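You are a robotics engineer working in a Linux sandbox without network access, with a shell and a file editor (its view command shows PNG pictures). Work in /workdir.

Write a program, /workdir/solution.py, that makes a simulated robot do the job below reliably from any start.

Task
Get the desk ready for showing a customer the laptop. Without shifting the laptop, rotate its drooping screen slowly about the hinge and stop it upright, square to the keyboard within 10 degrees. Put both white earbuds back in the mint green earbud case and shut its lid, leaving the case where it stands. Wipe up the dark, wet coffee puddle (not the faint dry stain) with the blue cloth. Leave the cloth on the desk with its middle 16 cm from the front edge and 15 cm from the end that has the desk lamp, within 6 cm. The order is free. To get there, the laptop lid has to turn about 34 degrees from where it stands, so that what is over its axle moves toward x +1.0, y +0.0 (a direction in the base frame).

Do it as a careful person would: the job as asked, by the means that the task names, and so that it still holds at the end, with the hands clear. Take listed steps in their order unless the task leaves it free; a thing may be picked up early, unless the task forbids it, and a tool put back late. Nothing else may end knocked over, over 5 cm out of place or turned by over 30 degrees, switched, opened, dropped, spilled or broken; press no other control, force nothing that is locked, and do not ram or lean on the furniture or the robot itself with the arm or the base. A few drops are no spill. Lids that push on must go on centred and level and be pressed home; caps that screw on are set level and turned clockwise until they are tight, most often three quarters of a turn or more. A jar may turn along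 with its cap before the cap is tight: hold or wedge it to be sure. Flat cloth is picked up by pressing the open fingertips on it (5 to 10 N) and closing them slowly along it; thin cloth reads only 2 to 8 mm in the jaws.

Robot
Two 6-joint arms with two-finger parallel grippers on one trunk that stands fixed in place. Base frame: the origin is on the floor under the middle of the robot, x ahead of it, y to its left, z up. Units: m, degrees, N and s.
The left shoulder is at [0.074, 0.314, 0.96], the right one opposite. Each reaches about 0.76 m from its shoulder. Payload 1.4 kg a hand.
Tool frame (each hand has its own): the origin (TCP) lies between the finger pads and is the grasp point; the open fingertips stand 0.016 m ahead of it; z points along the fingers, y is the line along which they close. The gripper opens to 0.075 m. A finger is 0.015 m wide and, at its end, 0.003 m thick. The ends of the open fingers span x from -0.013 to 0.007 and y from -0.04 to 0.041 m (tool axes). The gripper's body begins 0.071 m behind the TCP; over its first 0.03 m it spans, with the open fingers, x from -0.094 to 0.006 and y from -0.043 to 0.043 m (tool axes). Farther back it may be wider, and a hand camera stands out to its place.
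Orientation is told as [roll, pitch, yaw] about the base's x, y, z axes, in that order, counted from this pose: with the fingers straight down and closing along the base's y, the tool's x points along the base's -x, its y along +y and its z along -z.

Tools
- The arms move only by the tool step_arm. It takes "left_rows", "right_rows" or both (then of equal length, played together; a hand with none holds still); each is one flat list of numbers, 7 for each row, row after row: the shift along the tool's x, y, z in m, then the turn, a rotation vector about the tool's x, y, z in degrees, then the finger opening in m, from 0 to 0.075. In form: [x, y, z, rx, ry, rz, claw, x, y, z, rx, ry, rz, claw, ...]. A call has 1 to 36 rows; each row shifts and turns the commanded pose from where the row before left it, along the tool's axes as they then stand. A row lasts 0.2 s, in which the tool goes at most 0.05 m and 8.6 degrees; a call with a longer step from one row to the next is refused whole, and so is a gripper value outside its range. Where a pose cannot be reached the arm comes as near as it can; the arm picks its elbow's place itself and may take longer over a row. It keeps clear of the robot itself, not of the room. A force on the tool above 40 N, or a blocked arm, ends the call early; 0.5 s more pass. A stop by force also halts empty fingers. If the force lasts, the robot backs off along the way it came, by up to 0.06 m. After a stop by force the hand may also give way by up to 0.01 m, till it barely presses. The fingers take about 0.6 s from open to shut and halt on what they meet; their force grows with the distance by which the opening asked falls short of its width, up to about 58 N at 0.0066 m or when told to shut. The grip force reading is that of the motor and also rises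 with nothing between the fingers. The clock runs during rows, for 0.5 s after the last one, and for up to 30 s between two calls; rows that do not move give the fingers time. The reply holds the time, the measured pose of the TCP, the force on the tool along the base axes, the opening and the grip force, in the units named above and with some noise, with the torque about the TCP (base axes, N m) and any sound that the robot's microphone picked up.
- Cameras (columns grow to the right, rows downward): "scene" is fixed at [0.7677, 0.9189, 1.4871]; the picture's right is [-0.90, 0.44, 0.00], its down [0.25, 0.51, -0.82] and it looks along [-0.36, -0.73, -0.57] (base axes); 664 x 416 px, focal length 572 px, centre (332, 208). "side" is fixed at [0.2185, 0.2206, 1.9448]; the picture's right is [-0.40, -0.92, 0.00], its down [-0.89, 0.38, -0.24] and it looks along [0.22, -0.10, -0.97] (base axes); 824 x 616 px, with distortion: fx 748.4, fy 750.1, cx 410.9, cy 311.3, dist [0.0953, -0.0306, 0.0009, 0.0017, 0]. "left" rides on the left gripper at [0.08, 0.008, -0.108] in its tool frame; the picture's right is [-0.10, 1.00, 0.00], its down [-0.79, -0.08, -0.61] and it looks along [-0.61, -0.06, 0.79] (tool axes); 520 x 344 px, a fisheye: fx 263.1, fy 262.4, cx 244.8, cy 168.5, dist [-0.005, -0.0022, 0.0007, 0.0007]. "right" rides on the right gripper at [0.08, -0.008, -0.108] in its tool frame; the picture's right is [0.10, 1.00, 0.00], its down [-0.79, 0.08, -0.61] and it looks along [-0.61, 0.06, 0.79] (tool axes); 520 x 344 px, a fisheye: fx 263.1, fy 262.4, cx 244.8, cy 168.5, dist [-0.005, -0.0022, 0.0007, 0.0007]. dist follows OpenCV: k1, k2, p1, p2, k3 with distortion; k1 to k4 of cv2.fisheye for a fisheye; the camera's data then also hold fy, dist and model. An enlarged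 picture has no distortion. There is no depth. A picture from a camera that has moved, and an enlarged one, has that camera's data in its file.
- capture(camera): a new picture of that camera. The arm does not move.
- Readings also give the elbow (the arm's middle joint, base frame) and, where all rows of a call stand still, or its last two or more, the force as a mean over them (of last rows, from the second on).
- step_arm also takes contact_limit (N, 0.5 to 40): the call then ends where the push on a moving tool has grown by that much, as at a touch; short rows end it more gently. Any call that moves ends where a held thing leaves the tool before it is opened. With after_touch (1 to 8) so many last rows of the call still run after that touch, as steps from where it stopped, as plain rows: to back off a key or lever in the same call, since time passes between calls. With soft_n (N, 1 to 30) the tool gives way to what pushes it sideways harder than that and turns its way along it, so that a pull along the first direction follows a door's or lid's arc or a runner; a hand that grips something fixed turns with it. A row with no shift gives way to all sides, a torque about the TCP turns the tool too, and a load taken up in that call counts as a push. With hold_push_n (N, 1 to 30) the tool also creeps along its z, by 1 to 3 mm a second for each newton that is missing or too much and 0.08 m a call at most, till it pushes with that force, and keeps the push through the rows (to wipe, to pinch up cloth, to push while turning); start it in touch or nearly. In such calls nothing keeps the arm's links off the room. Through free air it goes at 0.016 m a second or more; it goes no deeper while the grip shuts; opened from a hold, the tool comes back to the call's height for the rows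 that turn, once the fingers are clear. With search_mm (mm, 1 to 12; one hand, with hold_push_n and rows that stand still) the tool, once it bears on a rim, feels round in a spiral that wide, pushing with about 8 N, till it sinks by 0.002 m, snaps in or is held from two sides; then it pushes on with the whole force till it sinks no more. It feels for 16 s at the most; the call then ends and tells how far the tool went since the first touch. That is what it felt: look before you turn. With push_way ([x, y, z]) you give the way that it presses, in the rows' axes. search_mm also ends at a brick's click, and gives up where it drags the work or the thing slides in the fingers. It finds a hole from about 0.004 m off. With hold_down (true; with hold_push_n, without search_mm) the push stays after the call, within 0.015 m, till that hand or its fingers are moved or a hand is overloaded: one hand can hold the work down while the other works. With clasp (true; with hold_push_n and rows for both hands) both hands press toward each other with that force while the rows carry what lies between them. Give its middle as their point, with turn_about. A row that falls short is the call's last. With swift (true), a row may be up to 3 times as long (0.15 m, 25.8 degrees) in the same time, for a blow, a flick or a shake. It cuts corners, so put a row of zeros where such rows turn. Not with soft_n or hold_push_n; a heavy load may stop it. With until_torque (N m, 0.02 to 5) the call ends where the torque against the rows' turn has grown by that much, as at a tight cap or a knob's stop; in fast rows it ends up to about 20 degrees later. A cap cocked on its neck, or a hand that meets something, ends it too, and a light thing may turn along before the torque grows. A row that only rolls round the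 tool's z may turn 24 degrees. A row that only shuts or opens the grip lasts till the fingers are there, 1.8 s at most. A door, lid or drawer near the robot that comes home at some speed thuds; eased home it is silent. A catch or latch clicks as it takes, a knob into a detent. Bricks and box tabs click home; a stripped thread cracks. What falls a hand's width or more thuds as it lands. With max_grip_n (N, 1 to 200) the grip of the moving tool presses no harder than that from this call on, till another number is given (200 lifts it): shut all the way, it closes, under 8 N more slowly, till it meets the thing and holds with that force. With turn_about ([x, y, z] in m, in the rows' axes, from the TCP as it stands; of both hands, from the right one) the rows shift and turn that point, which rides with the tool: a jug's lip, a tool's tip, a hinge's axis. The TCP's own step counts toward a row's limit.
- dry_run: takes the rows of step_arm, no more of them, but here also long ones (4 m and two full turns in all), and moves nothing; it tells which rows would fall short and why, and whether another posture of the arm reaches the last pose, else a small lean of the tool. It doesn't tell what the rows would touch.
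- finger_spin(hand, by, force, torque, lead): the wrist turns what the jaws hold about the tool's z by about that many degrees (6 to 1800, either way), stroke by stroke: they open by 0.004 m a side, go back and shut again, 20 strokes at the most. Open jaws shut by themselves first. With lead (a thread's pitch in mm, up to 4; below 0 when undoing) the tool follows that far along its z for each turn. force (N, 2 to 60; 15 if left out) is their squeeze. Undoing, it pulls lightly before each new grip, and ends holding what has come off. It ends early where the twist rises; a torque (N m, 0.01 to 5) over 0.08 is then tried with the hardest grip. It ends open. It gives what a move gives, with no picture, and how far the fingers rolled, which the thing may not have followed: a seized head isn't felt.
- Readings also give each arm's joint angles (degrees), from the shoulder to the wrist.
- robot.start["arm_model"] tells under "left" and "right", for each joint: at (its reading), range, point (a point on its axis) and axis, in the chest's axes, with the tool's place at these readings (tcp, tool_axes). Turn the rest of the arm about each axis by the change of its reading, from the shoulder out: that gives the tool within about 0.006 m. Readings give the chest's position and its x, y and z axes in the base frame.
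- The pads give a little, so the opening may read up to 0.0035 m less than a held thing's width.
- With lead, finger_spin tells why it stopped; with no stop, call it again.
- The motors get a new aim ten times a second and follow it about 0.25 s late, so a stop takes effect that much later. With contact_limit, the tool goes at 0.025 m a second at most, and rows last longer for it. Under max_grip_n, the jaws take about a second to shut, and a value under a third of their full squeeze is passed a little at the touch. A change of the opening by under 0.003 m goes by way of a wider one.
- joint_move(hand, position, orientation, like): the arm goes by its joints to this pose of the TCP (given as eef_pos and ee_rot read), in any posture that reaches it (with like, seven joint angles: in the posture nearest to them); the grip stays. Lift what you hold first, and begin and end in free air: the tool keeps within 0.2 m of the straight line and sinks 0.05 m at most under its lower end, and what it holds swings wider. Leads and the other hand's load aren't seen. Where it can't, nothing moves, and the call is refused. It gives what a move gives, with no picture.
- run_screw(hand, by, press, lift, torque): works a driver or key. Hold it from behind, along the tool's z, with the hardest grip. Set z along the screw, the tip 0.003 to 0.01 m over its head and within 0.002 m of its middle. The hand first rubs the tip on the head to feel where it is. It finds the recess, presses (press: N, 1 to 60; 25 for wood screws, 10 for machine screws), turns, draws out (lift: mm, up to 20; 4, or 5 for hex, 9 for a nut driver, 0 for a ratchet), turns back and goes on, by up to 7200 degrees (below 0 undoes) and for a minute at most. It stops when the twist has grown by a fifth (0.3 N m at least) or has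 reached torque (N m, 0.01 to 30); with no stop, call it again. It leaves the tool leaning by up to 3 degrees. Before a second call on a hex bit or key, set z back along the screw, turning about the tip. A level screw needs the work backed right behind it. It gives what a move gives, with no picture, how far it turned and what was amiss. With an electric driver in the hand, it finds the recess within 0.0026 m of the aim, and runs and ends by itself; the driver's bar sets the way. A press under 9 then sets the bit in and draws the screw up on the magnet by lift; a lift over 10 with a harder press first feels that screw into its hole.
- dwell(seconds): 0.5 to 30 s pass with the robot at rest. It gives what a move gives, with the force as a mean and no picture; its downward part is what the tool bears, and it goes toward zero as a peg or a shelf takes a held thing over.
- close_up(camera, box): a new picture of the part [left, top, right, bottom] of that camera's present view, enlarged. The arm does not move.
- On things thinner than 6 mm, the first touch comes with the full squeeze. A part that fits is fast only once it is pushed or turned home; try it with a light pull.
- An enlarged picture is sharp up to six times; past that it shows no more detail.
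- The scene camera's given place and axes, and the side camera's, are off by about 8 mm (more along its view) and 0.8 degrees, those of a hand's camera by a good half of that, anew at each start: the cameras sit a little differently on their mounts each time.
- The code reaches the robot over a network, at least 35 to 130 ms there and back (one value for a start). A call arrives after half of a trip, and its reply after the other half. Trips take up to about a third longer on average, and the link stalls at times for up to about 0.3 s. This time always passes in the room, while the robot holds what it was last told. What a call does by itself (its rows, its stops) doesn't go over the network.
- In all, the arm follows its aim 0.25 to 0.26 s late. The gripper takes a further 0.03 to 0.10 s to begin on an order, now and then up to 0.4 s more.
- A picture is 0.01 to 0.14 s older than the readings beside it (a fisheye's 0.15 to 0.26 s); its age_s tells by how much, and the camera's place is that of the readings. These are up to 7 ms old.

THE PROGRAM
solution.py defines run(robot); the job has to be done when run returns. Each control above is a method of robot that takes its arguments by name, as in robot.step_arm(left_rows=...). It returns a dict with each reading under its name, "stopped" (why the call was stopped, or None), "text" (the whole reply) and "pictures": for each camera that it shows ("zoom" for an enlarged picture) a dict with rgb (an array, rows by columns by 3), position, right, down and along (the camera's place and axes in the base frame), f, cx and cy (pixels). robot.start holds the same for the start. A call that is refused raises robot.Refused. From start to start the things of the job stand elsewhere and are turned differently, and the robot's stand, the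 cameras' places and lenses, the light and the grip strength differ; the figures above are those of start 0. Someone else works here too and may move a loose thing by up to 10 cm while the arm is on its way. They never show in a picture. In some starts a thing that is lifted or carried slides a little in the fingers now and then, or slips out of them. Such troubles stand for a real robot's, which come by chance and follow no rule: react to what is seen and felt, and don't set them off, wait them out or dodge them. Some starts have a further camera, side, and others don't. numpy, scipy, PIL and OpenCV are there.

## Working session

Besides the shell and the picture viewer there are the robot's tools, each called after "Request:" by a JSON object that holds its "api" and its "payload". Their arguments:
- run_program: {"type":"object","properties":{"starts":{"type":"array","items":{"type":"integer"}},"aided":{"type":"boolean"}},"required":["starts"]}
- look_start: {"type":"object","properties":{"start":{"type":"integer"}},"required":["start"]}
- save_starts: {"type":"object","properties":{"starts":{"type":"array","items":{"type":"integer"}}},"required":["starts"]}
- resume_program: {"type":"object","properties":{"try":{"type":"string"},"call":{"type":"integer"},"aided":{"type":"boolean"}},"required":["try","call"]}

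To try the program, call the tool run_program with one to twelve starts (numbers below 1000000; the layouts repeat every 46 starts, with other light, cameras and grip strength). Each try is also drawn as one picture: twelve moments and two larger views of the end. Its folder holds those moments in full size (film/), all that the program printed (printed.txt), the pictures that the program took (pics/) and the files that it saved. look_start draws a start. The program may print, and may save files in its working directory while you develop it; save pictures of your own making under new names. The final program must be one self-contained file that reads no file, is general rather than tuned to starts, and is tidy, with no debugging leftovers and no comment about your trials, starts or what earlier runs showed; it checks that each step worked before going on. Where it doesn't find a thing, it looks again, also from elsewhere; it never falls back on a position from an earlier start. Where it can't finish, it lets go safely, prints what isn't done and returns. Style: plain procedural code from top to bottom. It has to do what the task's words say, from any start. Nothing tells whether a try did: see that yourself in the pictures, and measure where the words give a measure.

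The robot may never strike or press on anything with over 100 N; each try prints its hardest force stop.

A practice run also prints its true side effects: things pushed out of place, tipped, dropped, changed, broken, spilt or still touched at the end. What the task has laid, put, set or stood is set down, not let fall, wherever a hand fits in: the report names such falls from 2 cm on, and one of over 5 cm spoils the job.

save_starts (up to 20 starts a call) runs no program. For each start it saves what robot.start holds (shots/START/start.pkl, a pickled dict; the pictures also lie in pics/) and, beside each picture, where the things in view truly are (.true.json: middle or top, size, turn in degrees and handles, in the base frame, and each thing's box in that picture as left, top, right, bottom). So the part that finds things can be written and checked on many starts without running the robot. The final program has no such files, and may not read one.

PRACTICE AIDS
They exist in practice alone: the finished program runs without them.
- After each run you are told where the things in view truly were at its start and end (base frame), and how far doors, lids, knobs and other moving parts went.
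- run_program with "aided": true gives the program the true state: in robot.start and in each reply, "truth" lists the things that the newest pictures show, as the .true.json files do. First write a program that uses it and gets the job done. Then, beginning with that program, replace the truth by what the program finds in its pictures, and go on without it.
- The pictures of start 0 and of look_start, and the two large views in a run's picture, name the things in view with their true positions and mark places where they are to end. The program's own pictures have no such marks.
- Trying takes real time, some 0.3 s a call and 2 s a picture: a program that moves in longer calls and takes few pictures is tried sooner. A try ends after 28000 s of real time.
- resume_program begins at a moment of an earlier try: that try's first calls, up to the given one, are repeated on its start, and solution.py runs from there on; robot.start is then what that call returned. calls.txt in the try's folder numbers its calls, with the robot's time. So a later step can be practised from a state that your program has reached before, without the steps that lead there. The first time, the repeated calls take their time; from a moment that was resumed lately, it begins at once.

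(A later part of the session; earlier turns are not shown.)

```bash
cd /workdir && cat src/50_find.py
```

```text
# ---------------------------------------------------------------- finding things

def finger_edges(view, offsets):
    """How sharply the fingertips' outline shows, if the camera sat off its place by each offset."""
    p, R, opening = view["hand"]
    back, heel, toe, outer, flank = [(-0.0209, 0, -0.004), (-0.0042, 0, 0.016), (0.0049, 0.0007, 0.016),
                                     (0.0049, 0.0031, 0.016), (0.0049, 0.0067, -0.004)]
    edges = np.linspace([back, heel, toe, outer], [heel, toe, outer, flank], 10, axis=1) + [0, opening / 2, 0]
    edges = p + np.concatenate([edges, edges * [1, -1, 1]])[:, 1:-1] @ R.T
    along = np.diff(project(view, edges[:, [0, -1]]), axis=1)[..., None]
    along /= np.linalg.norm(along, axis=2, keepdims=True)
    pixels = project(view, edges - (offsets @ R.T)[:, None, None]).astype(np.float32).reshape(len(offsets), -1, 2)
    picture = np.log(cv2.GaussianBlur(view["rgb"].astype(np.float32), (0, 0), 0.7) + 8)
    du, dv = (cv2.remap(cv2.Sobel(picture, cv2.CV_32F, *order), pixels[..., 0], pixels[..., 1], cv2.INTER_LINEAR)
              .reshape(len(offsets), 8, -1, 3) for order in ((1, 0), (0, 1)))
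    return np.sqrt(np.abs(du * along[:, :, 1] - dv * along[:, :, 0]).mean(-1)).mean(-1) @ np.tile([1, 1, 0.7, 1.5], 2)


def find_mount(hand, views):
    """How far a hand's camera sits from its given place, told by where it sees the open fingertips."""
    best = np.zeros(3)
    for steps, size in ((12, 0.001), (5, 0.00025)):
        across = np.arange(-steps, steps + 1) * size
        offsets = best + np.stack(grid(across, across, np.arange(-7, 8) * 2.5 * size), -1) @ camera_in_hand[hand][1].T
        best = offsets[sum(finger_edges(view, offsets) for view in views).argmax()]
    return best


def is_grey(level, red, blue):
    return (np.abs(red) < 0.07) & (np.abs(blue) < 0.07) & (level < 1.45)


def is_brown(red, blue, least):
    return (red > 0.4 * least) & (blue < -0.3 * least) & (red - blue > least)


def find_desk(views):
    """The desk's front corner at the lamp's end (the right one), and the way from the front edge inward."""
    span = np.arange(-1.0, 1.001, 0.004)
    floor, beyond = np.zeros((2, len(span), len(span)), np.float32)
    for view in views:
        points = level_points(np.zeros(3), 0, span, span, DESK_Z - 0.008)
        level, red, blue, clear = sample(view, points)
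        steep = (view["position"][2] - DESK_Z) / np.linalg.norm(points - view["position"], axis=-1)
        weight = clear * (0.25 * steep ** 2 if view["camera"] in HANDS else steep)
        brown, white = is_brown(red, blue, 0.2), (level > 1.55) & (np.abs(red) + np.abs(blue) < 0.14)
        floor += weight * (1.0 * brown - is_grey(level, red, blue))
        beyond += weight * (1.0 * (brown | white) - is_grey(level, red, blue))

    def steps(evidence, yaw, axis):
        """For lines across one axis: how well the near side looks like no desk, and the far side like desk."""
        turned = cv2.warpAffine(evidence, cv2.getRotationMatrix2D((len(span) // 2,) * 2, -yaw, 1), evidence.shape)
        near, far = (ndimage.uniform_filter1d(np.roll(turned, k, axis), 8, axis) for k in (4, -4))
        return np.sqrt(np.maximum(near, 0) * np.maximum(-far, 0))

    yaws = np.arange(-80.0, 80.1, 1.0)
    fronts = np.array([steps(floor, yaw, 0).sum(1) * (span > 0.1) * (span < 0.6) for yaw in yaws])
    i, j = np.unravel_index(fronts.argmax(), fronts.shape)
    ends = steps(beyond, yaws[i], 1)[j:j + 130].sum(0) * (span < 0)
    if fronts.max() < 8 or ends.max() < 4:
        return None
    corner = DESK_Z * UP + span[j] * heading(yaws[i]) + span[ends.argmax()] * heading(yaws[i] + 90)
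    equations = []
    for view, (side, length) in itertools.product(views, ((0, 0.9), (1, -0.55))):
        for inward, along, weight in desk_edge(view, corner, yaws[i] + 90 * side, length):
            equations.append(weight * np.array([1 - side, side, -along, inward]))
    equations = np.vstack(equations + [0.3 * np.eye(3, 4)])
    x, y, twist = np.linalg.lstsq(equations[:, :3], equations[:, 3], rcond=None)[0]
    return dict(at=corner + turn(2, yaws[i]) @ [x, y, 0], yaw=yaws[i] + np.degrees(twist))


def desk_edge(view, corner, yaw, length):
    """Weighted points of the innermost long edge near a line through the corner, with desk on its inner side."""
    inward, along = np.arange(-0.04, 0.075, 0.002), np.linspace(0, length, int(abs(length) / 0.01))
    points = level_points(corner, yaw, inward, along)
    level, red, blue, clear = sample(view, points)
    brighter, redder = (np.roll(a, -2, 0) - np.roll(a, 2, 0) for a in (np.log(level + 0.05), red - blue))
    change = np.maximum(brighter, 0) / 0.3 + np.maximum(-brighter - 0.3, 0) / 0.2 + np.maximum(-redder, 0) / 0.2
    edge = np.minimum(change, 1) * (change > 0.4) * np.roll(is_grey(level, red, blue) & clear, -3, 0) * np.roll(clear, 3, 0)
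    edge[:3] = edge[-3:] = 0
    slants = np.tan(np.radians(np.arange(-5, 5.1, 0.25)))[:, None, None]
    rows = np.arange(len(inward))[:, None] + np.round(slants * (along - along.mean()) / 0.002).astype(int)
    lines = edge[np.clip(rows, 0, len(inward) - 1), np.arange(len(along))]
    votes = ndimage.gaussian_filter1d(lines.sum(-1), 1.0, axis=1)
    slant = votes.max(1).argmax()
    peaks = (votes[slant] == ndimage.maximum_filter1d(votes[slant], 5)) & (votes[slant] > max(0.7 * votes.max(), 10))
    if not peaks.any():
        return []
    row = np.flatnonzero(peaks)[-1]
    on = np.flatnonzero(lines[slant, row] > 0)
    rows = rows[slant, row, on]
    sight = np.linalg.norm(points[rows, on] - view["position"], axis=1)
    error = sight * (0.06 if view["camera"] in HANDS else 0.01) * sight / (view["position"][2] - DESK_Z)
    return zip(inward[rows], along[on], 0.01 / error)


def desk_points(step, z=DESK_Z):
    """A grid over the part of the desk on which the job's things can lie."""
    return level_points(world["desk"]["at"], world["desk"]["yaw"], np.arange(0.002, 0.6, step), np.arange(0.002, 1.0, step), z)


def whole(blob, clear, margin=3):
    """Whether a blob lies in clear sight all round."""
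    return clear[ndimage.binary_dilation(blob, iterations=margin)].all()


def is_cloth(level, red, blue):
    """Blue, or the greenish grey that it turns where it has taken up coffee."""
    return (red < -0.05) & (red > -0.35) & (red + blue > -0.18) & (red + blue < 0) & (level > 0.45)


def is_mint(level, red, blue):
    return (red * level < -0.14) & (red < -0.09) & (blue < 0.015) & (blue > 0.62 * red)


def is_coffee(level, red, blue):
    return is_brown(red, blue, 0.5) & (level < 0.62)


def find_cloth(view):
    """The points of the desk that the cloth covers."""
    points = desk_points(0.003, DESK_Z + 0.012)
    *colour, clear = sample(view, points)
    mask = is_cloth(*(cv2.GaussianBlur(layer, (0, 0), 1.0) for layer in colour)) & clear
    mask = ndimage.binary_closing(ndimage.binary_opening(mask, iterations=3), iterations=3)
    for blob in blobs(mask, 500)[:1]:
        if whole(blob, clear):
            return points[ndimage.binary_fill_holes(blob)]
    return None


def find_puddle(view):
    """The points of the desk that the puddle covers, its glints included."""
    points = desk_points(0.002)[8:]
    *colour, clear = sample(view, points)
    coffee = ndimage.binary_opening(is_coffee(*colour) & clear)
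    for blob in blobs(ndimage.binary_closing(coffee, iterations=3), 400)[:1]:
        hull = np.zeros(blob.shape, np.uint8)
        cv2.fillConvexPoly(hull, cv2.convexHull(np.argwhere(blob)[:, ::-1].astype(np.int32)), 1)
        if whole(hull, clear):
            return points[(hull > 0) & ndimage.binary_fill_holes(ndimage.binary_closing(blob | (colour[0] > 1.3), iterations=2))]
    return None


def find_cloth_shift(view, cloth):
    """How far the cloth lies from the points that it was thought to cover, though part of it may be hidden."""
    span = np.arange(-0.12, 0.121, 0.006)
    shifts = np.stack(grid(span, span, [0]), -1)
    *colour, clear = sample(view, shifts[:, None] + cloth[::len(cloth) // 200 + 1])
    match = (clear * (2 * is_cloth(*colour) - 1)).mean(-1) - 0.7 * np.linalg.norm(shifts, axis=1)
    return shifts[match.argmax()] if match.max() > 0.15 else None


def find_wet(view):
    """The points in and round the puddle's place that still show coffee, or None if that place is hidden."""
    points = desk_points(0.002)[12:]
    level, red, blue, clear = sample(view, points)
    screen = np.zeros_like(view["clear"])
    for box in obstacles().get("screen", []):
        cover(screen, view, box_corners(*box))
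    clear &= cv2.remap(screen, project(view, points).astype(np.float32), None, cv2.INTER_NEAREST) == 0
    clear &= ~ndimage.binary_dilation(ndimage.binary_opening(is_cloth(level, red, blue), iterations=2), iterations=8)
    away = cKDTree(world["puddle"]).query(points, distance_upper_bound=0.05)[0]
    if not np.any(away < 0.015) or clear[away < 0.015].mean() < 0.97:
        return None
    tint = cv2.GaussianBlur(red - blue, (0, 0), 1.0)
    wet = clear & (away < 0.03) & (tint - np.percentile(tint[clear & (away < 0.05)], 30) > 0.12)
    wet &= ~ndimage.binary_propagation(np.arange(len(wet))[:, None] + 0 * wet == 0, mask=tint > 0.3)
    return points[sum(blobs(wet, 10), np.zeros_like(wet))]


def rounded_squares(rings):
    """Points of a half of the case, which is given by how far its wall draws in at some heights."""
    circle = heading(np.arange(5, 360, 10))
    square = np.sign(circle) * np.abs(circle) ** 0.65
    return np.vstack([square * [TUB_TO_HINGE - inset, TUB_HALF - inset, 0] + z * UP for z, inset in rings])


TUB_SHAPE = rounded_squares([(-0.013, 0.006), (-0.0087, 0.0012), (-0.005, 0), (-0.001, 0)])
LID_SHAPE = rounded_squares([(0.0003, 0), (0.0045, 0.0004), (0.0087, 0.0021), (0.0108, 0.0055)]) - [TUB_TO_HINGE, 0, 0]
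LUG_SHAPE = box_corners(np.array([-0.027, 0, -0.0057]), np.eye(3), np.array([0.0066, 0.0033, 0.0027]))


def case_misfit(pose, view, outline):
    """How far, in mm, the pixels of an outline lie from that of the case. The pose holds its x, y, z and yaw,
    the lid's angle, and the errors of the camera's pitch and roll."""
    middle, axes = pose[:3], turn(0, pose[5]) @ turn(1, pose[6]) @ turn(2, pose[3])
    normals = heading(np.arange(0, 360, 6))[:, :2].T
    bodies = (TUB_SHAPE, LUG_SHAPE, LID_SHAPE @ turn(1, pose[4]).T + [TUB_TO_HINGE, 0, 0])
    outside = [(outline @ normals - (project(view, middle + body @ axes.T) @ normals).max(0)).max(1) for body in bodies]
    return (np.min(outside, 0) - 0.8) * 1000 * np.linalg.norm(middle - view["position"]) / view["f"] + 0.3


def find_mint(view):
    """Where on the desk the largest mint green patch lies."""
    points = desk_points(0.002, TUB_RIM_Z) - 0.06 * heading(world["desk"]["yaw"])
    *colour, clear = sample(view, points)
    mint = ndimage.binary_closing(is_mint(*colour) & clear & (colour[0] > 0.8), iterations=3)
    for blob in blobs(ndimage.binary_opening(ndimage.binary_fill_holes(mint), iterations=2), 150):
        return points[blob].mean(0)
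    return None


def mint_outline(view, near):
    """The pixels round what is mint green near a place that nothing hides, and their share of all its outline."""
    level, red, blue, _ = np.moveaxis(cv2.GaussianBlur(view["layers"], (0, 0), 0.6), -1, 0)
    millimetre = view["f"] / np.linalg.norm(near - view["position"]) / 1000
    region, hull = np.zeros((2,) + level.shape, np.uint8)
    cover(region, view, near + 0.012 * UP + 0.085 * heading(np.arange(0, 360, 20)) @ view["axes"].T)
    gap = np.ones((int(2 * millimetre + 1) | 1,) * 2)
    parts = blobs(cv2.morphologyEx(region * is_mint(level, red, blue), cv2.MORPH_CLOSE, gap), 60 * millimetre ** 2)
    if not parts:
        return np.zeros((0, 2)), 0.0
    cv2.fillConvexPoly(hull, cv2.convexHull(np.argwhere(sum(parts))[:, ::-1].astype(np.int32)), 1)
    mask = cv2.morphologyEx(hull * (np.any(parts, 0) | (view["rgb"][..., 1] > 235)), cv2.MORPH_CLOSE, gap)
    outline = np.vstack(cv2.findContours(mask, cv2.RETR_EXTERNAL, cv2.CHAIN_APPROX_NONE)[0])[:, 0]
    clear = cv2.erode(view["clear"], np.ones((int(3 * millimetre + 2) | 1,) * 2), borderValue=0)[outline[:, 1], outline[:, 0]] > 0
    return outline[clear][::clear.sum() // 120 + 1], clear.mean()


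def find_case(view, known=None, angles=(LID_OPEN,)):
    """The case's pose from its outline. A hand's camera also tells how high it lies for that hand."""
    near = known["at"] if known else find_mint(view)
    outline, share = ([], 0) if near is None else mint_outline(view, near)
    if share < (0.35 if known else 0.6):
        return None
    size, eye = np.array([0.001, 0.001, 0.001, 2, 2, 2, 2]), view["position"]
    hold = np.array([0, 0, 150, 0, 0.2, 0.7, 0.7] if view["camera"] in HANDS else [0, 0, 3000, 0, 0.15, 5, 5])

    def fit_from(pose, angle, lenient):
        def errors(d):
            off = case_misfit(pose + d * size, view, outline)
            return np.append(off / (1 + (off / 0.8) ** 2) ** lenient, hold * (pose + d * size - [0, 0, TUB_RIM_Z, 0, angle, 0, 0]))
        fit = least_squares(errors, np.zeros(7), max_nfev=30)
        return fit.cost, pose + fit.x * size, angle

    starts = [(known["at"], known["yaw"], angle) for angle in angles] if known else []
    for yaw, angle in itertools.product([known["yaw"]] if known else range(0, 360, 45), angles):
        middle = 0.45 * (TUB_TO_HINGE * heading(yaw) + lid_axes(yaw, angle) @ LID_SHAPE.mean(0)) - 0.003 * UP
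        starts.append((on_level(eye, eye + rays(view, outline).mean(0), TUB_RIM_Z + middle[2]) - middle, yaw, angle))
    fits = [fit_from(np.array([*place, yaw, angle, 0, 0]), angle, 0.25) for place, yaw, angle in starts]
    pose = fit_from(*min(fits, key=lambda fit: fit[0])[1:], 0.47)[1]
    misfit = np.percentile(np.abs(case_misfit(pose, view, outline)), 70)
    if misfit > 1.0 + np.linalg.norm(near - eye) or abs(pose[2] - TUB_RIM_Z) > 0.02:
        return None
    return dict(at=pose[:3], yaw=pose[3], angle=pose[4], misfit=misfit, share=share)


def bud_axis(head, yaw):
    """Points along an earbud from its head to the end of its stem."""
    return head[..., None, :] + np.linspace(0, 0.019, 5)[:, None] * heading(yaw)[..., None, :]


def bud_contrast(view, centres, yaws):
    """For each place of the head and way of the stem: how much brighter an earbud would be than its surroundings."""
    sight = centres.mean(0) - view["position"]
    sight /= np.linalg.norm(sight)
    across = np.cross(sight, heading(yaws))
    across = (across / np.linalg.norm(across, axis=1, keepdims=True))[:, None]
    along, stem = np.cross(across, sight), heading(yaws)[:, None]
    angles = np.radians(np.arange(0, 360, 15))[:, None]
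    circle = np.cos(angles) * along + np.sin(angles) * across
    length = np.linspace(0.009, 0.019, 6)[:, None] * stem - 0.001 * UP
    parts = [0.0035 * circle[:, ::4], 0.002 * circle[:, 2::4], length, length + 0.006 * across, length - 0.006 * across,
             0.0088 * circle[:, 4:10], 0.0088 * circle[:, 9:15], 0.0088 * circle[:, 15:21],
             (BUD_STEM * stem + 0.006 * circle[:, [-4, -2, -1, 1, 2, 4]])]
    level, red, blue, clear = sample(view, centres[:, None, None] + np.concatenate(parts, 1))
    level = np.log(level + 0.03).reshape(len(centres), len(yaws), -1, 6)
    dim, level = np.sort(level[..., 0, :], -1)[..., :2].mean(-1), level.mean(-1)
    ground = np.sort(level[..., 3:], -1)
    contrast = 0.2 * (dim + level[..., 0] + level[..., 1]) + 0.4 * level[..., 2] - 0.5 * (ground[..., -1] + ground.mean(-1))
    contrast = np.minimum(contrast, 2.5 * (np.minimum(level[..., 2], dim) - ground[..., -2]))
    tint = np.sort((np.abs(red) + np.abs(blue)) * ~(is_brown(red, blue, 0.2) & (red + blue < 0)), -1)[..., -10]
    patchy = ground[..., -1] - ground[..., 0]
    return contrast - 2 * np.maximum(tint - 0.13, 0) - np.maximum(patchy - 0.3, 0) - 2 * (~clear).mean(-1)


def bud_likeness(view, head, yaw):
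    """How well the picture round a place correlates with the shape of an earbud that lies there."""
    distance = np.linalg.norm(head - view["position"])
    sight, stem = (head - view["position"]) / distance, heading(yaw) * (BUD_STEM - 0.0025) - 0.001 * UP
    stem -= sight * (stem @ sight)
    length = np.linalg.norm(stem)
    a, b = grid(np.arange(-0.015, length + 0.012, 0.001), np.arange(-0.015, 0.0151, 0.001))
    outside = np.minimum(np.hypot(a, b) - 0.0058, np.hypot(a - np.clip(a, 0, length), b) - 0.0026)
    level, _, _, clear = sample(view, head + (a[:, None] * stem + b[:, None] * np.cross(sight, stem)) / length)
    used = clear & (outside < 0.009)
    shape = np.tanh(-outside / (0.0006 + 0.5 * distance / view["f"]))
    trend = np.column_stack([np.ones_like(a), a, b])[used]
    both = np.column_stack([shape, np.log(level + 0.1)])[used]
    return np.corrcoef((both - trend @ np.linalg.lstsq(trend, both, rcond=None)[0]).T)[0, 1]


def find_buds(view, near=None, reach=0.15, z=BUD_Z):
    """The earbuds that lie on the desk, the plainest first."""
    span = np.arange(-reach, reach, 0.0015)
    points = desk_points(0.0015, z) if near is None else level_points(near, 0, span, span, z)
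    level, red, blue, clear = sample(view, points)
    light = np.log(level + 0.03)
    spot = cv2.GaussianBlur(light, (0, 0), 2) - cv2.medianBlur(np.uint8(np.clip(light * 50 + 180, 0, 255)), 25) / 50 + 3.6
    spot *= clear & (cv2.GaussianBlur(np.abs(red) + np.abs(blue), (0, 0), 2) < 0.16)
    peaks = (spot == ndimage.maximum_filter(spot, 7)) & (spot > 0.3)
    buds = []
    for head in points[peaks][np.argsort(-spot[peaks])][:60]:
        yaw = 0
        for size, yaws in ((0.0015, np.arange(0, 360, 15)), (0.0004, np.arange(-12, 13, 3))):
            centres = head + np.stack(grid(np.arange(-3, 4) * size, np.arange(-3, 4) * size, [0]), -1)
            contrast = bud_contrast(view, centres, yaw + yaws)
            i, j = np.unravel_index(contrast.argmax(), contrast.shape)
            head, yaw = centres[i], yaw + yaws[j]
            if contrast.max() < 0.2:
                break
        if contrast.max() > 0.3:
            buds.append(dict(at=head, yaw=yaw, contrast=contrast.max(), likeness=bud_likeness(view, head, yaw)))
    buds.sort(key=lambda bud: -bud["likeness"])
    return [bud for i, bud in enumerate(buds) if bud["likeness"] > 0.6
            and all(apart(bud["at"], other["at"]) > 0.011 for other in buds[:i])]


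def bud_outline(sight, yaws):
    """For each way of the stem: points round an earbud, the head's first, their normals, and which of them show."""
    R = turn(2, yaws)
    stem = R[:, None, :, 0]
    across = unit(np.cross(sight, stem))
    along = np.cross(across, unit(sight))
    angles = np.radians(np.arange(0, 360, 15))[:, None]
    circle = np.cos(angles) * along + np.sin(angles) * across
    bulge = circle @ R * BUD_HEAD
    extent = np.linalg.norm(bulge, 1.8, axis=-1)
    head = np.sign(bulge) * np.abs(bulge / extent[..., None]) ** 0.8 * BUD_HEAD @ R.transpose(0, 2, 1)
    normals, lengths = circle[:, [6] * 5 + [18] * 5 + [-4, -2, 0, 2, 4]], np.linspace(0.009, 0.0182, 5)
    axis = np.r_[lengths, lengths, [lengths[-1]] * 5][:, None] * stem - 0.003 * UP
    rod = axis + 0.0025 * normals
    from_axis = np.linalg.norm(np.cross(head[:, :, None] - axis[:, None, :5], unit(sight)), axis=-1).min(-1)
    outside = (rod @ circle.transpose(0, 2, 1) - extent[:, None]).max(-1)
    shown = np.hstack([(from_axis > 0.0036) & (np.cos(angles.T) < 0.9), outside > 0.0008])
    return np.hstack([head, rod]), np.hstack([circle, normals]), shown


def bud_edges(view, light, centres, yaws, width, dark):
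    """For each place of the head and way of the stem: how much of an earbud's outline shows as an edge (0 to 1).
    Where it is darker than its ground, an edge counts for the given share."""
    middle = centres.mean(0)
    edge, outward, shown = bud_outline(middle - view["position"], yaws)
    scale = np.linalg.norm(middle - view["position"]) / np.linalg.norm(centres - view["position"], axis=1)
    sides = []
    for offset in (-width, width):
        shape = (project(view, middle + edge + offset * outward) - project(view, middle)).reshape(-1, 2)
        pixels = (project(view, centres)[:, None] + scale[:, None, None] * shape).astype(np.float32)
        sides.append(cv2.remap(light, pixels, None, cv2.INTER_LINEAR).reshape(len(centres), len(yaws), -1))
    step = np.nan_to_num(sides[0] - sides[1], nan=0.04)
    score = np.tanh(step / 0.15) * np.where(step < 0, -dark, 1) + 0.05 * step.clip(0, 1)
    return (score * shown).sum(-1) / shown.sum(-1)


def trace_buds(view, near, reach, yaws=np.arange(0, 360, 10), dark=0.4, in_case=False):
    """The earbuds near a place, the plainest first, by their outline, which shows even in the hand's shadow.
    On the desk they stand out by being lighter, in the case by being less green."""
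    red, green = np.moveaxis(np.log(cv2.GaussianBlur(view["rgb"][..., :2].astype(np.float32), (0, 0), 1.2) + 6), -1, 0)
    light = np.where(view["clear"] > 0, 2 * (red - green) if in_case else red, np.nan)
    span, found = np.arange(-reach, reach, 0.001), []
    centres = level_points(near, 0, span, span, near[2])
    edges = bud_edges(view, light, centres.reshape(-1, 3), yaws, 0.0016, dark).reshape(len(span), len(span), -1)
    peaks = np.argwhere(edges == ndimage.maximum_filter(edges, 3))
    for i, j, k in peaks[np.argsort(-edges[tuple(peaks.T)])[:25]]:
        around = centres[i, j] + np.stack(grid(np.arange(-6, 7) * 0.0003, np.arange(-6, 7) * 0.0003, [0]), -1)
        turns = yaws[k] + np.arange(-6, 7, 2)
        fine = bud_edges(view, light, around, turns, 0.0008, dark)
        i, j = np.unravel_index(fine.argmax(), fine.shape)
        greenness = -sample(view, bud_axis(around[i], turns[j]))[1].mean()
        found.append(dict(at=around[i], yaw=turns[j], edges=fine.max() - in_case * max(greenness - 0.06, 0)))
    found.sort(key=lambda bud: -bud["edges"])
    return [bud for i, bud in enumerate(found) if all(apart(bud["at"], other["at"]) > 0.008 for other in found[:i])]


def range_bud(view, bud, planes):
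    """The middle of an earbud's head. How far off it is follows from its size, and from planes in which it should
    lie, each given by a point, a normal and the doubt along it."""
    sight = bud["at"] - view["position"]
    for span in (0.0016, 0.0009):
        edge, outward, shown = (a[0, :24] for a in bud_outline(sight, [bud["yaw"]]))
        steps = np.arange(-span, span, 0.00003)
        level, _, _, clear = sample(view, view["position"] + sight + edge + steps[:, None, None] * outward)
        slope = np.abs(ndimage.gaussian_filter1d(level, 6, 0, order=1)) / (level.mean(0) + 0.05)
        used = shown & clear.all(0) & (slope.max(0) > 0.004)
        plane = outward[[0, 6]]
        terms = np.column_stack([outward @ plane.T, (edge * outward).sum(1) / 0.006])[used]
        off = 1000 * steps[slope.argmax(0)][used]
        fit = least_squares(lambda x: np.append(terms @ x - off, 0.1 * x), np.zeros(3), loss="cauchy", f_scale=0.2)
        sight = (sight + fit.x[:2] @ plane / 1000) / (1 + fit.x[2] / 6)
    sharp = np.sum(np.abs(fit.fun[:-3]) < 0.3)
    planes = planes + [(view["position"] + sight, unit(sight), 0.0028 * max(16 / (sharp + 1), 1) ** 2)]
    rate, way = np.array([(sight @ normal / doubt, (point - view["position"]) @ normal / doubt) for point, normal, doubt in planes]).T
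    return view["position"] + sight * (rate @ way) / (rate @ rate)


def is_display(level, red, blue):
    return (red < -0.5) & (blue < -0.85 * red) & (level > 0.35)


def display_misfit(pose, view, outline):
    """By how many pixels some lines of sight miss the display's edge. The pose holds the hinge's x, y and yaw,
    the lid's angle, and the errors of the camera's pitch and roll."""
    corners = at_height(pose[:2], HINGE_Z) + DISPLAY @ lid_axes(pose[2], pose[3]).T - view["position"]
    normals = np.cross(corners, np.roll(corners, -1, 0))
    normals *= -np.sign(normals @ corners.mean(0))[:, None] / np.linalg.norm(normals, axis=1, keepdims=True)
    error = Rotation.from_rotvec(turn(2, pose[2]) @ [pose[4], pose[5], 0], degrees=True)
    return (error.apply(outline) @ normals.T).max(1) * view["f"]


def find_laptop(view):
    """The laptop's hinge and the angle of its lid, from the outline of the lit display."""
    level, red, blue, clear = np.moveaxis(view["layers"], -1, 0)
    lit = ndimage.binary_fill_holes(is_display(level, red, blue) & (clear > 0))
    for core in blobs(ndimage.binary_opening(lit, iterations=6), 1200)[:1]:
        blob = ndimage.binary_dilation(core, iterations=8, mask=ndimage.binary_opening(lit))
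        pixels = cv2.findContours(blob.astype(np.uint8), cv2.RETR_EXTERNAL, cv2.CHAIN_APPROX_NONE)[0][0][::2, 0]
        sights = rays(view, pixels)
        flat = sights @ view["axes"]
        flat = (flat[:, :2] / flat[:, 2:] * view["f"]).astype(np.float32)
        hull = cv2.convexHull(flat)
        inset = np.array([cv2.pointPolygonTest(hull, (float(u), float(v)), True) for u, v in flat])
        free = cv2.erode(clear, np.ones((7, 7)), borderValue=0)[pixels[:, 1], pixels[:, 0]] > 0
        outline, fits = sights[free & (inset < 2.5)], []
        middle = on_level(view["position"], view["position"] + sights.mean(0), HINGE_Z + 0.085)
        for twist, angle in itertools.product((-25, 0, 25), (55, 90)):
            yaw = world["desk"]["yaw"] + twist
            guess = np.array([*(middle - lid_axes(yaw, angle) @ DISPLAY.mean(0))[:2], yaw, angle, 0, 0])
            fits.append(least_squares(lambda x: np.append(display_misfit(x, view, outline) + 0.5, 0.7 * x[4:]), guess,
                                      x_scale=[0.005, 0.005, 1, 1, 1, 1], loss="cauchy", f_scale=1.0, max_nfev=60))
        fit = min(fits, key=lambda fit: fit.cost)
        if free.mean() > 0.8 and (np.abs(fit.fun[:-2]) < 1.5).sum() > 0.45 * len(pixels):
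            return dict(at=at_height(fit.x[:2], HINGE_Z), yaw=fit.x[2], angle=fit.x[3])
    return None
```

```bash
cd /workdir && cat src/60_laptop.py src/70_buds.py
```

```text
# ---------------------------------------------------------------- getting ready, and looking round

def get_ready(robot):
    """Draw both hands back, learn where their cameras sit, and find the desk."""
    now.update(robot.start)
    lenses.update(robot.start["pictures"])
    for hand in HANDS:
        p, R = aim[hand] = sent[hand] = measured(hand)
        jaws[hand] = OPEN
        lens = lenses[hand]
        camera_in_hand[hand] = (R.T @ (lens["position"] - p), R.T @ lens_axes(lens))
    views = [read_picture(camera, picture) for camera, picture in lenses.items()]
    for hand in HANDS:
        travel(robot, hand, *posture(hand, bearing(aim[hand][0] - SHOULDER[hand]), 0.24, 0.96, 15))
        views.append(capture(robot, hand))
        mount[hand] = find_mount(hand, [view for view in views if view["camera"] == hand])
    views += [capture(robot, camera) for camera in fixed_cameras()]
    desk = find_desk(views)
    for hand, swing in (("right", -30), ("right", 30), ("left", -30), ("right", -70)):
        if desk is None:
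            travel(robot, hand, *posture(hand, swing, 0.26, 0.98, 10))
            views.append(capture(robot, hand))
            desk = find_desk(views)
    if desk is None:
        raise Trouble("the desk's edges are not to be seen")
    world["desk"] = desk


def fixed_cameras():
    return [camera for camera in ("side", "scene") if camera in lenses]


def on_desk(inward, leftward):
    """The point at given distances from the front edge and from the lamp's end."""
    return world["desk"]["at"] + turn(2, world["desk"]["yaw"]) @ [inward, leftward, 0]


def nearest_first(point):
    return sorted(HANDS, key=lambda hand: apart(point, SHOULDER[hand]))


def look_round(robot, near=None):
    """Views of the desk, one after the other: from the fixed cameras, then from the hands held over it."""
    for hand in HANDS:
        park(robot, hand)
    for camera in fixed_cameras():
        yield capture(robot, camera)
    places = [on_desk(x, y) for y in (0.3, 0.46, 0.14, 0.62) for x in (0.08, 0.28)]
    for place in places if near is None else [near] + sorted(places, key=lambda place: apart(place, near)):
        for hand in nearest_first(place):
            if hand not in holding and overlook(robot, hand, place, 0.2):
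                yield capture(robot, hand)
                break


def search(robot, finder, what, near=None):
    for view in look_round(robot, near):
        found = finder(view)
        if found is not None:
            return found
    raise Trouble(what + " is not to be seen")


# ---------------------------------------------------------------- the laptop

def look_at_laptop(robot):
    for hand, swing in (("left", 0), ("left", -20), ("left", 25), ("right", 35), ("right", 10), ("right", -20)):
        make_room(robot, hand)
        travel(robot, hand, *posture(hand, world["desk"]["yaw"] + swing, 0.24, 0.99, 50), OPEN, room=0.05)
        laptop = find_laptop(capture(robot, hand))
        if laptop is not None:
            return laptop
    raise Trouble("the laptop's display is not to be seen")


def turn_screen(robot, start, goal):
    """Set the open fingers astride the lid's top edge and lead it slowly round the hinge with one fingertip."""
    hinge, yaw = world["laptop"]["at"], world["laptop"]["yaw"]
    way, lever, plans = np.sign(goal - start), 0.163, []
    side, slant, tilt, across = grid([1, -1], np.arange(-10, 51, 5), np.arange(-40, 41, 10), np.arange(-0.06, 0.061, 0.03))
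    R = turn(2, yaw) @ turn(1, -slant) @ attitude(90 * side, tilt)
    to_tcp = across[:, None] * heading(yaw + 90) - apply(R, TIP + way * side[:, None] * [0, OPEN / 2, 0])
    arc = lambda angles: hinge - lever * lid_axes(yaw, angles)[..., 0]
    entry = start - way * np.degrees(0.03 / lever)
    above = arc(entry) - 0.06 * lid_axes(yaw, start)[:, 0]
    cost = ((slant - max(90 - start, 15 * way)) / 12) ** 2 + (tilt / 20) ** 2 + (across / 0.04) ** 2
    for hand in HANDS:
        points = np.array([above, arc(goal) + 0.05 * UP, arc(goal + 7 * way), arc(entry)])[:, None] + to_tcp
        plans.append((*best_pose(hand, points, R, cost, OPEN, ("screen",)), hand))
    cost, k, hand = min(plans)
    if not np.isfinite(cost):
        raise Trouble("neither hand reaches the laptop's lid")
    R, to_tcp = R[k], to_tcp[k]
    make_room(robot, hand)
    travel(robot, hand, above + to_tcp, R, OPEN, room=0.04)
    slide(robot, hand, arc(entry) + to_tcp, R, step=0.008)
    angles = np.linspace(entry, goal, int(abs(goal - entry) / 0.8) + 2)
    follow(robot, hand, arc(angles) + to_tcp, [R] * len(angles))
    angle = goal
    for _ in range(4):
        p, axes = measured(hand)
        tip = p + axes @ (TIP + way * side[k] * np.array([0, OPEN / 2, 0])) - hinge
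        short = goal - np.degrees(np.arctan2(tip[2], -tip @ heading(yaw)))
        if way * short < 1 or abs(angle + short - goal) > 16:
            break
        angle += short
        slide(robot, hand, arc(angle) + to_tcp, R, step=0.002)
    world["laptop"]["angle"] = goal
    slide(robot, hand, arc(goal - 7 * way) + to_tcp, R, step=0.006)
    shift(robot, hand, 0.055 * UP)


def raise_screen(robot):
    laptop = world["laptop"] = look_at_laptop(robot)
    goal = 90.0
    for _ in range(4):
        if abs(laptop["angle"] - 90) < 5:
            return
        turn_screen(robot, laptop["angle"] + goal - 90, goal)
        laptop["angle"] = look_at_laptop(robot)["angle"]
        goal += np.clip(90 - laptop["angle"], -6, 6)
    if abs(laptop["angle"] - 90) > 8:
        raise Trouble("the screen stands at %.0f degrees" % laptop["angle"])


# ---------------------------------------------------------------- the earbuds and their case

def realign(known, seen):
    """Take over a closer look at a thing. Unless it has been moved, its neighbours were off by as much."""
    offset = (seen["at"] - known["at"]) * [1, 1, 0]
    stayed = np.linalg.norm(offset) < 0.04 and abs(wrap(seen["yaw"] - known["yaw"])) < 20
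    for thing in [world["case"]] + world["buds"]:
        thing["at"] = thing["at"] + stayed * offset
    known.update(seen)
    return stayed


def rough_case(view):
    """The case as well as a view tells it: its pose, or else only its place."""
    case, place = find_case(view, angles=(LID_OPEN, 0)), find_mint(view)
    if case is None and place is not None:
        return dict(at=place, yaw=0.0, angle=LID_OPEN)
    return case


def see_case(robot, hand, angles=(LID_OPEN,)):
    """Measure the case through a hand's camera. Returns the view if the case is still about where it was."""
    known = world["case"]
    view = close_up(robot, hand, known["at"] + 0.012 * UP, 0.07)
    case = view and find_case(view, known, angles)
    if not case:
        shift(robot, hand, 0.03 * UP)
        view = capture(robot, hand)
        case = find_case(view, known, angles) or find_case(view, None, angles)
    if not case:
        raise Trouble("the case is no longer where it was")
    return view if realign(known, case) else None


def inspect_case(robot, angles=(LID_OPEN,)):
    """A view of the case from close above; it is looked for anew if it has been moved."""
    for _ in range(4):
        place, lid_side = world["case"]["at"], heading(world["case"]["yaw"]) * (world["case"]["angle"] > 45)
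        try:
            for height, hand in itertools.product((0.08, 0.14), nearest_first(place)):
                if overlook(robot, hand, place, height, lid_side):
                    view = see_case(robot, hand, angles)
                    if view:
                        return view
                    break
        except Trouble:
            world["case"] = search(robot, rough_case, "the case", place)
    raise Trouble("the case cannot be made out")


def look_into_case(robot):
    """Note where earbuds lie in the case. One that was put there and does not show is still reckoned with."""
    view, case = inspect_case(robot), world["case"]
    seen = [bud for bud in trace_buds(view, case["at"] - 0.0055 * UP, 0.019, in_case=True) if bud["edges"] > 0.78][:2]
    world["seen in case"] = len(seen)
    if len(seen) >= len(world["packed"]):
        world["packed"] = [(bud_axis(bud["at"], bud["yaw"]) - case["at"]) * [1, 1, 0] @ turn(2, case["yaw"]) for bud in seen]
    return seen


def grip_point(R):
    """Where, in tool axes, the head of an earbud lies between the pads when the fingertips rest on the desk."""
    z = (BUD_Z - DESK_Z - tip_depth(R, 0.011) - 0.001 * R[..., 2, 0]) / R[..., 2, 2]
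    return np.stack(np.broadcast_arrays(0.001, 0.0, z), -1)


def plan_grasp(hand, index):
    """The cost and tool axes of the best way to set the fingers astride an earbud's head, along its stem."""
    bud = world["buds"][index]
    flip, askew, tilt, lean = grid([0, 180], np.arange(-45, 46, 15), np.arange(-30, 43, 6), np.arange(-24, 25, 6))
    R = attitude(bud["yaw"] + flip + askew, tilt, lean)
    p = at_height(bud["at"], BUD_Z) - apply(R, grip_point(R))
    cost = (askew / 20) ** 2 + ((tilt - 10) / 20) ** 2 + (lean / 9) ** 2
    cost, k = best_pose(hand, np.array([p + 0.03 * UP, p]), R, cost, BUD_OPENING, ("desk", index))
    return cost, R[k]


def plan_drop(hand, head, stem):
    """The best way to bring a held earbud (head and stem in tool axes) into the case, clear of any other in it:
    its cost, the tool's axes, and the earbud's axis as seen from the case."""
    case = world["case"]
    sides = np.linspace(-0.009, 0.009, 7) if world["packed"] else [-0.007, 0.007]
    swing, tilt, lean, aside = grid(np.arange(-180, 180, 15), np.arange(-24, 43, 6), np.arange(-18, 19, 6), sides)
    R = attitude(case["yaw"] + swing, tilt, lean)
    way = apply(R, stem)
    yaw = bearing(way) - case["yaw"]
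    axis = bud_axis(aside[:, None] * heading(yaw + 90) - 0.009 * heading(yaw), yaw)
    cost = (way[:, 2] / 0.3) ** 2 + ((tilt - 10) / 25) ** 2 + (lean / 12) ** 2 + (swing / 130) ** 4 + (aside / 0.007) ** 2
    for other in world["packed"]:
        radii = np.array([0.006, 0.004, 0.003, 0.003, 0.003])
        gap = (np.linalg.norm(axis[:, :, None] - other, axis=-1) - radii - radii[:, None]).min((1, 2))
        cost += (np.maximum(0.005 - gap, 0) / 0.002) ** 2
    p = case["at"] + axis[:, 0] @ turn(2, case["yaw"]).T + 0.003 * UP - apply(R, head)
    cost, k = best_pose(hand, np.array([p + 0.025 * UP, p]), R, cost, 0.02, ("tub",))
    return cost, R[k], axis[k]


def see_bud(robot, hand, reach):
    """Measure the first earbud from above through a hand's camera. Returns whether it still lies about as it did."""
    known = world["buds"][0]
    view = close_up(robot, hand, known["at"], reach + 0.02)
    found = trace_buds(view, known["at"], reach) if view else []
    found = [bud for bud in found if bud["edges"] > max(0.83, found[0]["edges"] - 0.12)]
    if not found:
        raise Trouble("no earbud lies where one was seen")
    bud = min(found, key=lambda bud: apart(bud["at"], known["at"]))
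    return realign(known, dict(bud, at=range_bud(view, bud, [(known["at"], UP, 0.008)])))


def see_bud_between_fingers(robot, hand):
    """Measure the first earbud once more, while the fingertips rest on the desk beside it."""
    known, (p, R) = world["buds"][0], measured(hand)
    view = close_up(robot, hand, known["at"], 0.035)
    head_level = p + (BUD_Z - DESK_Z - tip_depth(R, now[hand + "_gripper_width"])) * UP
    for bud in trace_buds(view, known["at"], 0.016, np.array([known["yaw"]]), dark=1.0)[:1] if view else []:
        if bud["edges"] > 0.82:
            known["at"] = range_bud(view, bud, [(head_level, UP, 0.0013), (known["at"], unit(known["at"] - view["position"]), 0.003)])


def pick_bud(robot, hand):
    """Home in on the first earbud, feel the desk beside it, and take it by its head.
    Returns its head and the way of its stem in tool axes."""
    bud = world["buds"][0]
    make_room(robot, hand)
    world["doubtful"].append(bud["at"])
    for _ in range(3):
        cost, R = plan_grasp(hand, 0)
        if not np.isfinite(cost):
            raise Trouble("the %s hand cannot get at an earbud" % hand)
        travel(robot, hand, bud["at"] + 0.07 * UP - R @ grip_point(R), R, BUD_OPENING, room=0.04)
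        if see_bud(robot, hand, 0.045):
            break
    world["doubtful"].pop()
    cost, better = plan_grasp(hand, 0)
    R = better if np.isfinite(cost) else R
    travel(robot, hand, bud["at"] + 0.028 * UP - R @ grip_point(R), R, step=0.02, room=0.015)
    if not see_bud(robot, hand, 0.025):
        raise Trouble("an earbud was moved")
    p = bud["at"] - R @ grip_point(R)
    slide(robot, hand, p + 0.016 * UP, R, step=0.006)
    for attempt in range(4):
        p = touch_down(robot, hand, p, R, 4)
        see_bud_between_fingers(robot, hand)
        at, axes = measured(hand)
        miss = (bud["at"] - at - axes @ grip_point(axes)) * [1, 1, 0]
        across = miss @ axes[:, 1]
        if attempt == 3 or (abs(across) < 0.005 and np.linalg.norm(miss - across * axes[:, 1]) < 0.002):
            break
        slide(robot, hand, p + 0.008 * UP, R, step=0.006)
        p = p + 0.65 * miss
        slide(robot, hand, p + 0.008 * UP, R, step=0.004)
    width = set_jaws(robot, hand, 0.0, rows=6, max_grip_n=14)
    del world["buds"][0]
    holding[hand] = (p, R)
    slide(robot, hand, p + 0.026 * UP, R, step=0.006)
    if not 0.007 < min(width, now[hand + "_gripper_width"]) < 0.0145:
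        raise Trouble("an earbud was not caught by its head")
    return axes.T @ (bud["at"] - at) * [1, 0, 1], unit(axes.T @ heading(bud["yaw"]) * [1, 0.3, 1])


def drop_in_case(robot, hand, head, stem):
    """Carry the held earbud low over the desk, home in on the case, and let go inside its rim."""
    case = world["case"]
    for _ in range(3):
        cost, R, axis = plan_drop(hand, head, stem)
        if not np.isfinite(cost):
            break
        target = lambda: case["at"] + turn(2, case["yaw"]) @ axis[0] + 0.003 * UP - R @ head
        travel(robot, hand, target() + 0.025 * UP, R, step=0.02, room=0.025)
        if not see_case(robot, hand):
            continue
        if apart(target(), aim[hand][0]) > 0.004:
            slide(robot, hand, target() + 0.025 * UP, R, step=0.006)
            if not see_case(robot, hand):
                continue
        slide(robot, hand, target() + 0.008 * UP, R, step=0.004)
        settle(robot, hand)
        slide(robot, hand, target(), R, step=0.003)
        settle(robot, hand)
        if now[hand + "_gripper_width"] < 0.003:
            raise Trouble("an earbud slipped out of the fingers")
        set_jaws(robot, hand, 0.018)
        del holding[hand]
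        world["packed"].append(axis)
        shift(robot, hand, 0.03 * UP, step=0.006)
        return
    raise Trouble("the earbud cannot be brought into the case")


def hand_over(robot, hand, head):
    """Lay the held earbud on a free spot of the desk that both arms reach."""
    spots = desk_points(0.02).reshape(-1, 3)
    taken = np.vstack([world["puddle"][::20], world["cloth"][::20]] + [bud["at"] for bud in world["buds"]])
    room = np.linalg.norm((spots[:, None] - taken)[..., :2], axis=-1).min(1)
    inside = (spots - world["desk"]["at"]) @ heading(world["desk"]["yaw"])
    cost = np.max([np.linalg.norm((spots - SHOULDER[h])[:, :2], axis=1) for h in HANDS], 0)
    cost[(room < 0.06) | (inside < 0.05) | (np.linalg.norm(spots - world["case"]["at"], axis=1) < 0.1)] = np.inf
    spot = spots[cost.argmin()]
    azimuth, tilt = grid(bearing(spot - SHOULDER[hand]) + np.arange(-90, 91, 10), np.arange(-10, 41, 5))
    R = attitude(azimuth, tilt)
    p = at_height(spot, BUD_Z + 0.002) - apply(R, head)
    other_way = bearing(spot - SHOULDER[HANDS[hand == "left"]])
    cost, k = best_pose(hand, p[None], R, (wrap(azimuth - other_way, 180) / 40) ** 2 + ((tilt - 15) / 20) ** 2, 0.032, ("desk",))
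    if not np.isfinite(cost):
        raise Trouble("the earbud cannot be passed to the other hand")
    set_down(robot, hand, p[k], R[k])


def loose_buds(view):
    """The earbuds that a view plainly shows on the desk, or None. The case is noted from the same view."""
    world["case"] = find_case(view, world["case"]) or world["case"]
    buds = [bud for bud in find_buds(view) if bud["likeness"] > 0.82 and bud["contrast"] > 0.45
            and apart(bud["at"], world["case"]["at"]) > 0.03 and min(apart(bud["at"], SHOULDER[h]) for h in HANDS) < 0.7
            and sum(apart(bud["at"], place) < 0.03 for place in world["doubtful"]) < (2 if bud["likeness"] > 0.9 else 1)]
    return buds[:2 - world["seen in case"]] or None


def pack_bud(robot):
    """Take the first earbud from the desk into the case, or to where the other hand can do that."""
    level = attitude(0, 10)
    grasp = {hand: plan_grasp(hand, 0)[0] for hand in HANDS}
    drop = {hand: plan_drop(hand, grip_point(level), level[0])[0] for hand in HANDS}
    hand = min(HANDS, key=lambda hand: grasp[hand] + min(drop[hand], 30))
    head, stem = pick_bud(robot, hand)
    if np.isfinite(plan_drop(hand, head, stem)[0]):
        drop_in_case(robot, hand, head, stem)
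    else:
        hand_over(robot, hand, head)


def shut_lid(robot):
    """Sweep the closed fingertips up the back of the lid, over it and down, till it clicks home."""
    case = world["case"]
    path = np.array([(-0.015, 0.075), (-0.045, 0.064), (-0.045, 0.028), (-0.025, 0.032), (-0.012, 0.038), (0.0, 0.041),
                     (0.012, 0.04), (0.024, 0.034), (0.031, 0.022), (0.034, 0.01)])
    tips = lambda: case["at"] + (TUB_TO_HINGE - path[:, :1]) * heading(case["yaw"]) + path[:, 1:] * UP
    R = attitude(*grid(case["yaw"] + np.arange(0, 360, 15), np.arange(-25, 43, 5), np.arange(-25, 26, 5)))
    fingers = hand_balls(0)[0]
    from_tip = placed(fingers, -apply(R, TIP), R)
    overhang = ((fingers[:, 3] - from_tip @ heading(case["yaw"])) * (np.abs(from_tip[..., 2] - 0.0165) < 0.0085)).max(-1)
    points = tips()[[2, 1, 0, 6, 9], None] - apply(R, TIP)
    cost = 400 * overhang + 4 * (1 + R[:, 2, 2])
    cost, k, hand = min((*best_pose(hand, points, R, cost, 0.0, ("lid", "tub"), 0.012), hand) for hand in HANDS)
    if not np.isfinite(cost):
        raise Trouble("neither hand can get at the lid of the case")
    R = R[k]
    make_room(robot, hand)
    travel(robot, hand, tips()[0] - R @ TIP, R, 0.0, room=0.03)
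    if not see_case(robot, hand, (0, 40, LID_OPEN)):
        return
    points = tips() - R @ TIP
    for p in points[1:3]:
        slide(robot, hand, p, R, step=0.008)
    settle(robot, hand)
    for p in points[3:]:
        slide(robot, hand, p, R, step=0.004)
    slide(robot, hand, points[-1], R, step=0.003, rest=1, force=-3 * UP)
    slide(robot, hand, points[-1] + 0.06 * UP, R, step=0.008)


def pack_buds(robot):
    """Go on till the case is seen to hold both earbuds, or both were put in and none is left on the desk."""
    reason = None
    look_into_case(robot)
    for _ in range(8):
        try:
            world["buds"] = search(robot, loose_buds, "a further earbud")
        except Trouble:
            if len(world["packed"]) < 2:
                raise
            return
        try:
            pack_bud(robot)
        except Trouble as trouble:
            reason = trouble
            let_go(robot)
        look_into_case(robot)
        if world["seen in case"] == 2:
            return
    raise Trouble("%d of 2 earbuds are seen in the case: %s" % (world["seen in case"], reason))


def pack_case(robot):
    world.update(packed=[], doubtful=[], buds=[])
    world["case"] = search(robot, rough_case, "the case")
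    pack_buds(robot)
    world["buds"] = []
    for _ in range(4):
        shut_lid(robot)
        inspect_case(robot, (0, 40, LID_OPEN))
        if world["case"]["angle"] < 4:
            return
    raise Trouble("the lid of the case stands open by %.0f degrees" % world["case"]["angle"])
```

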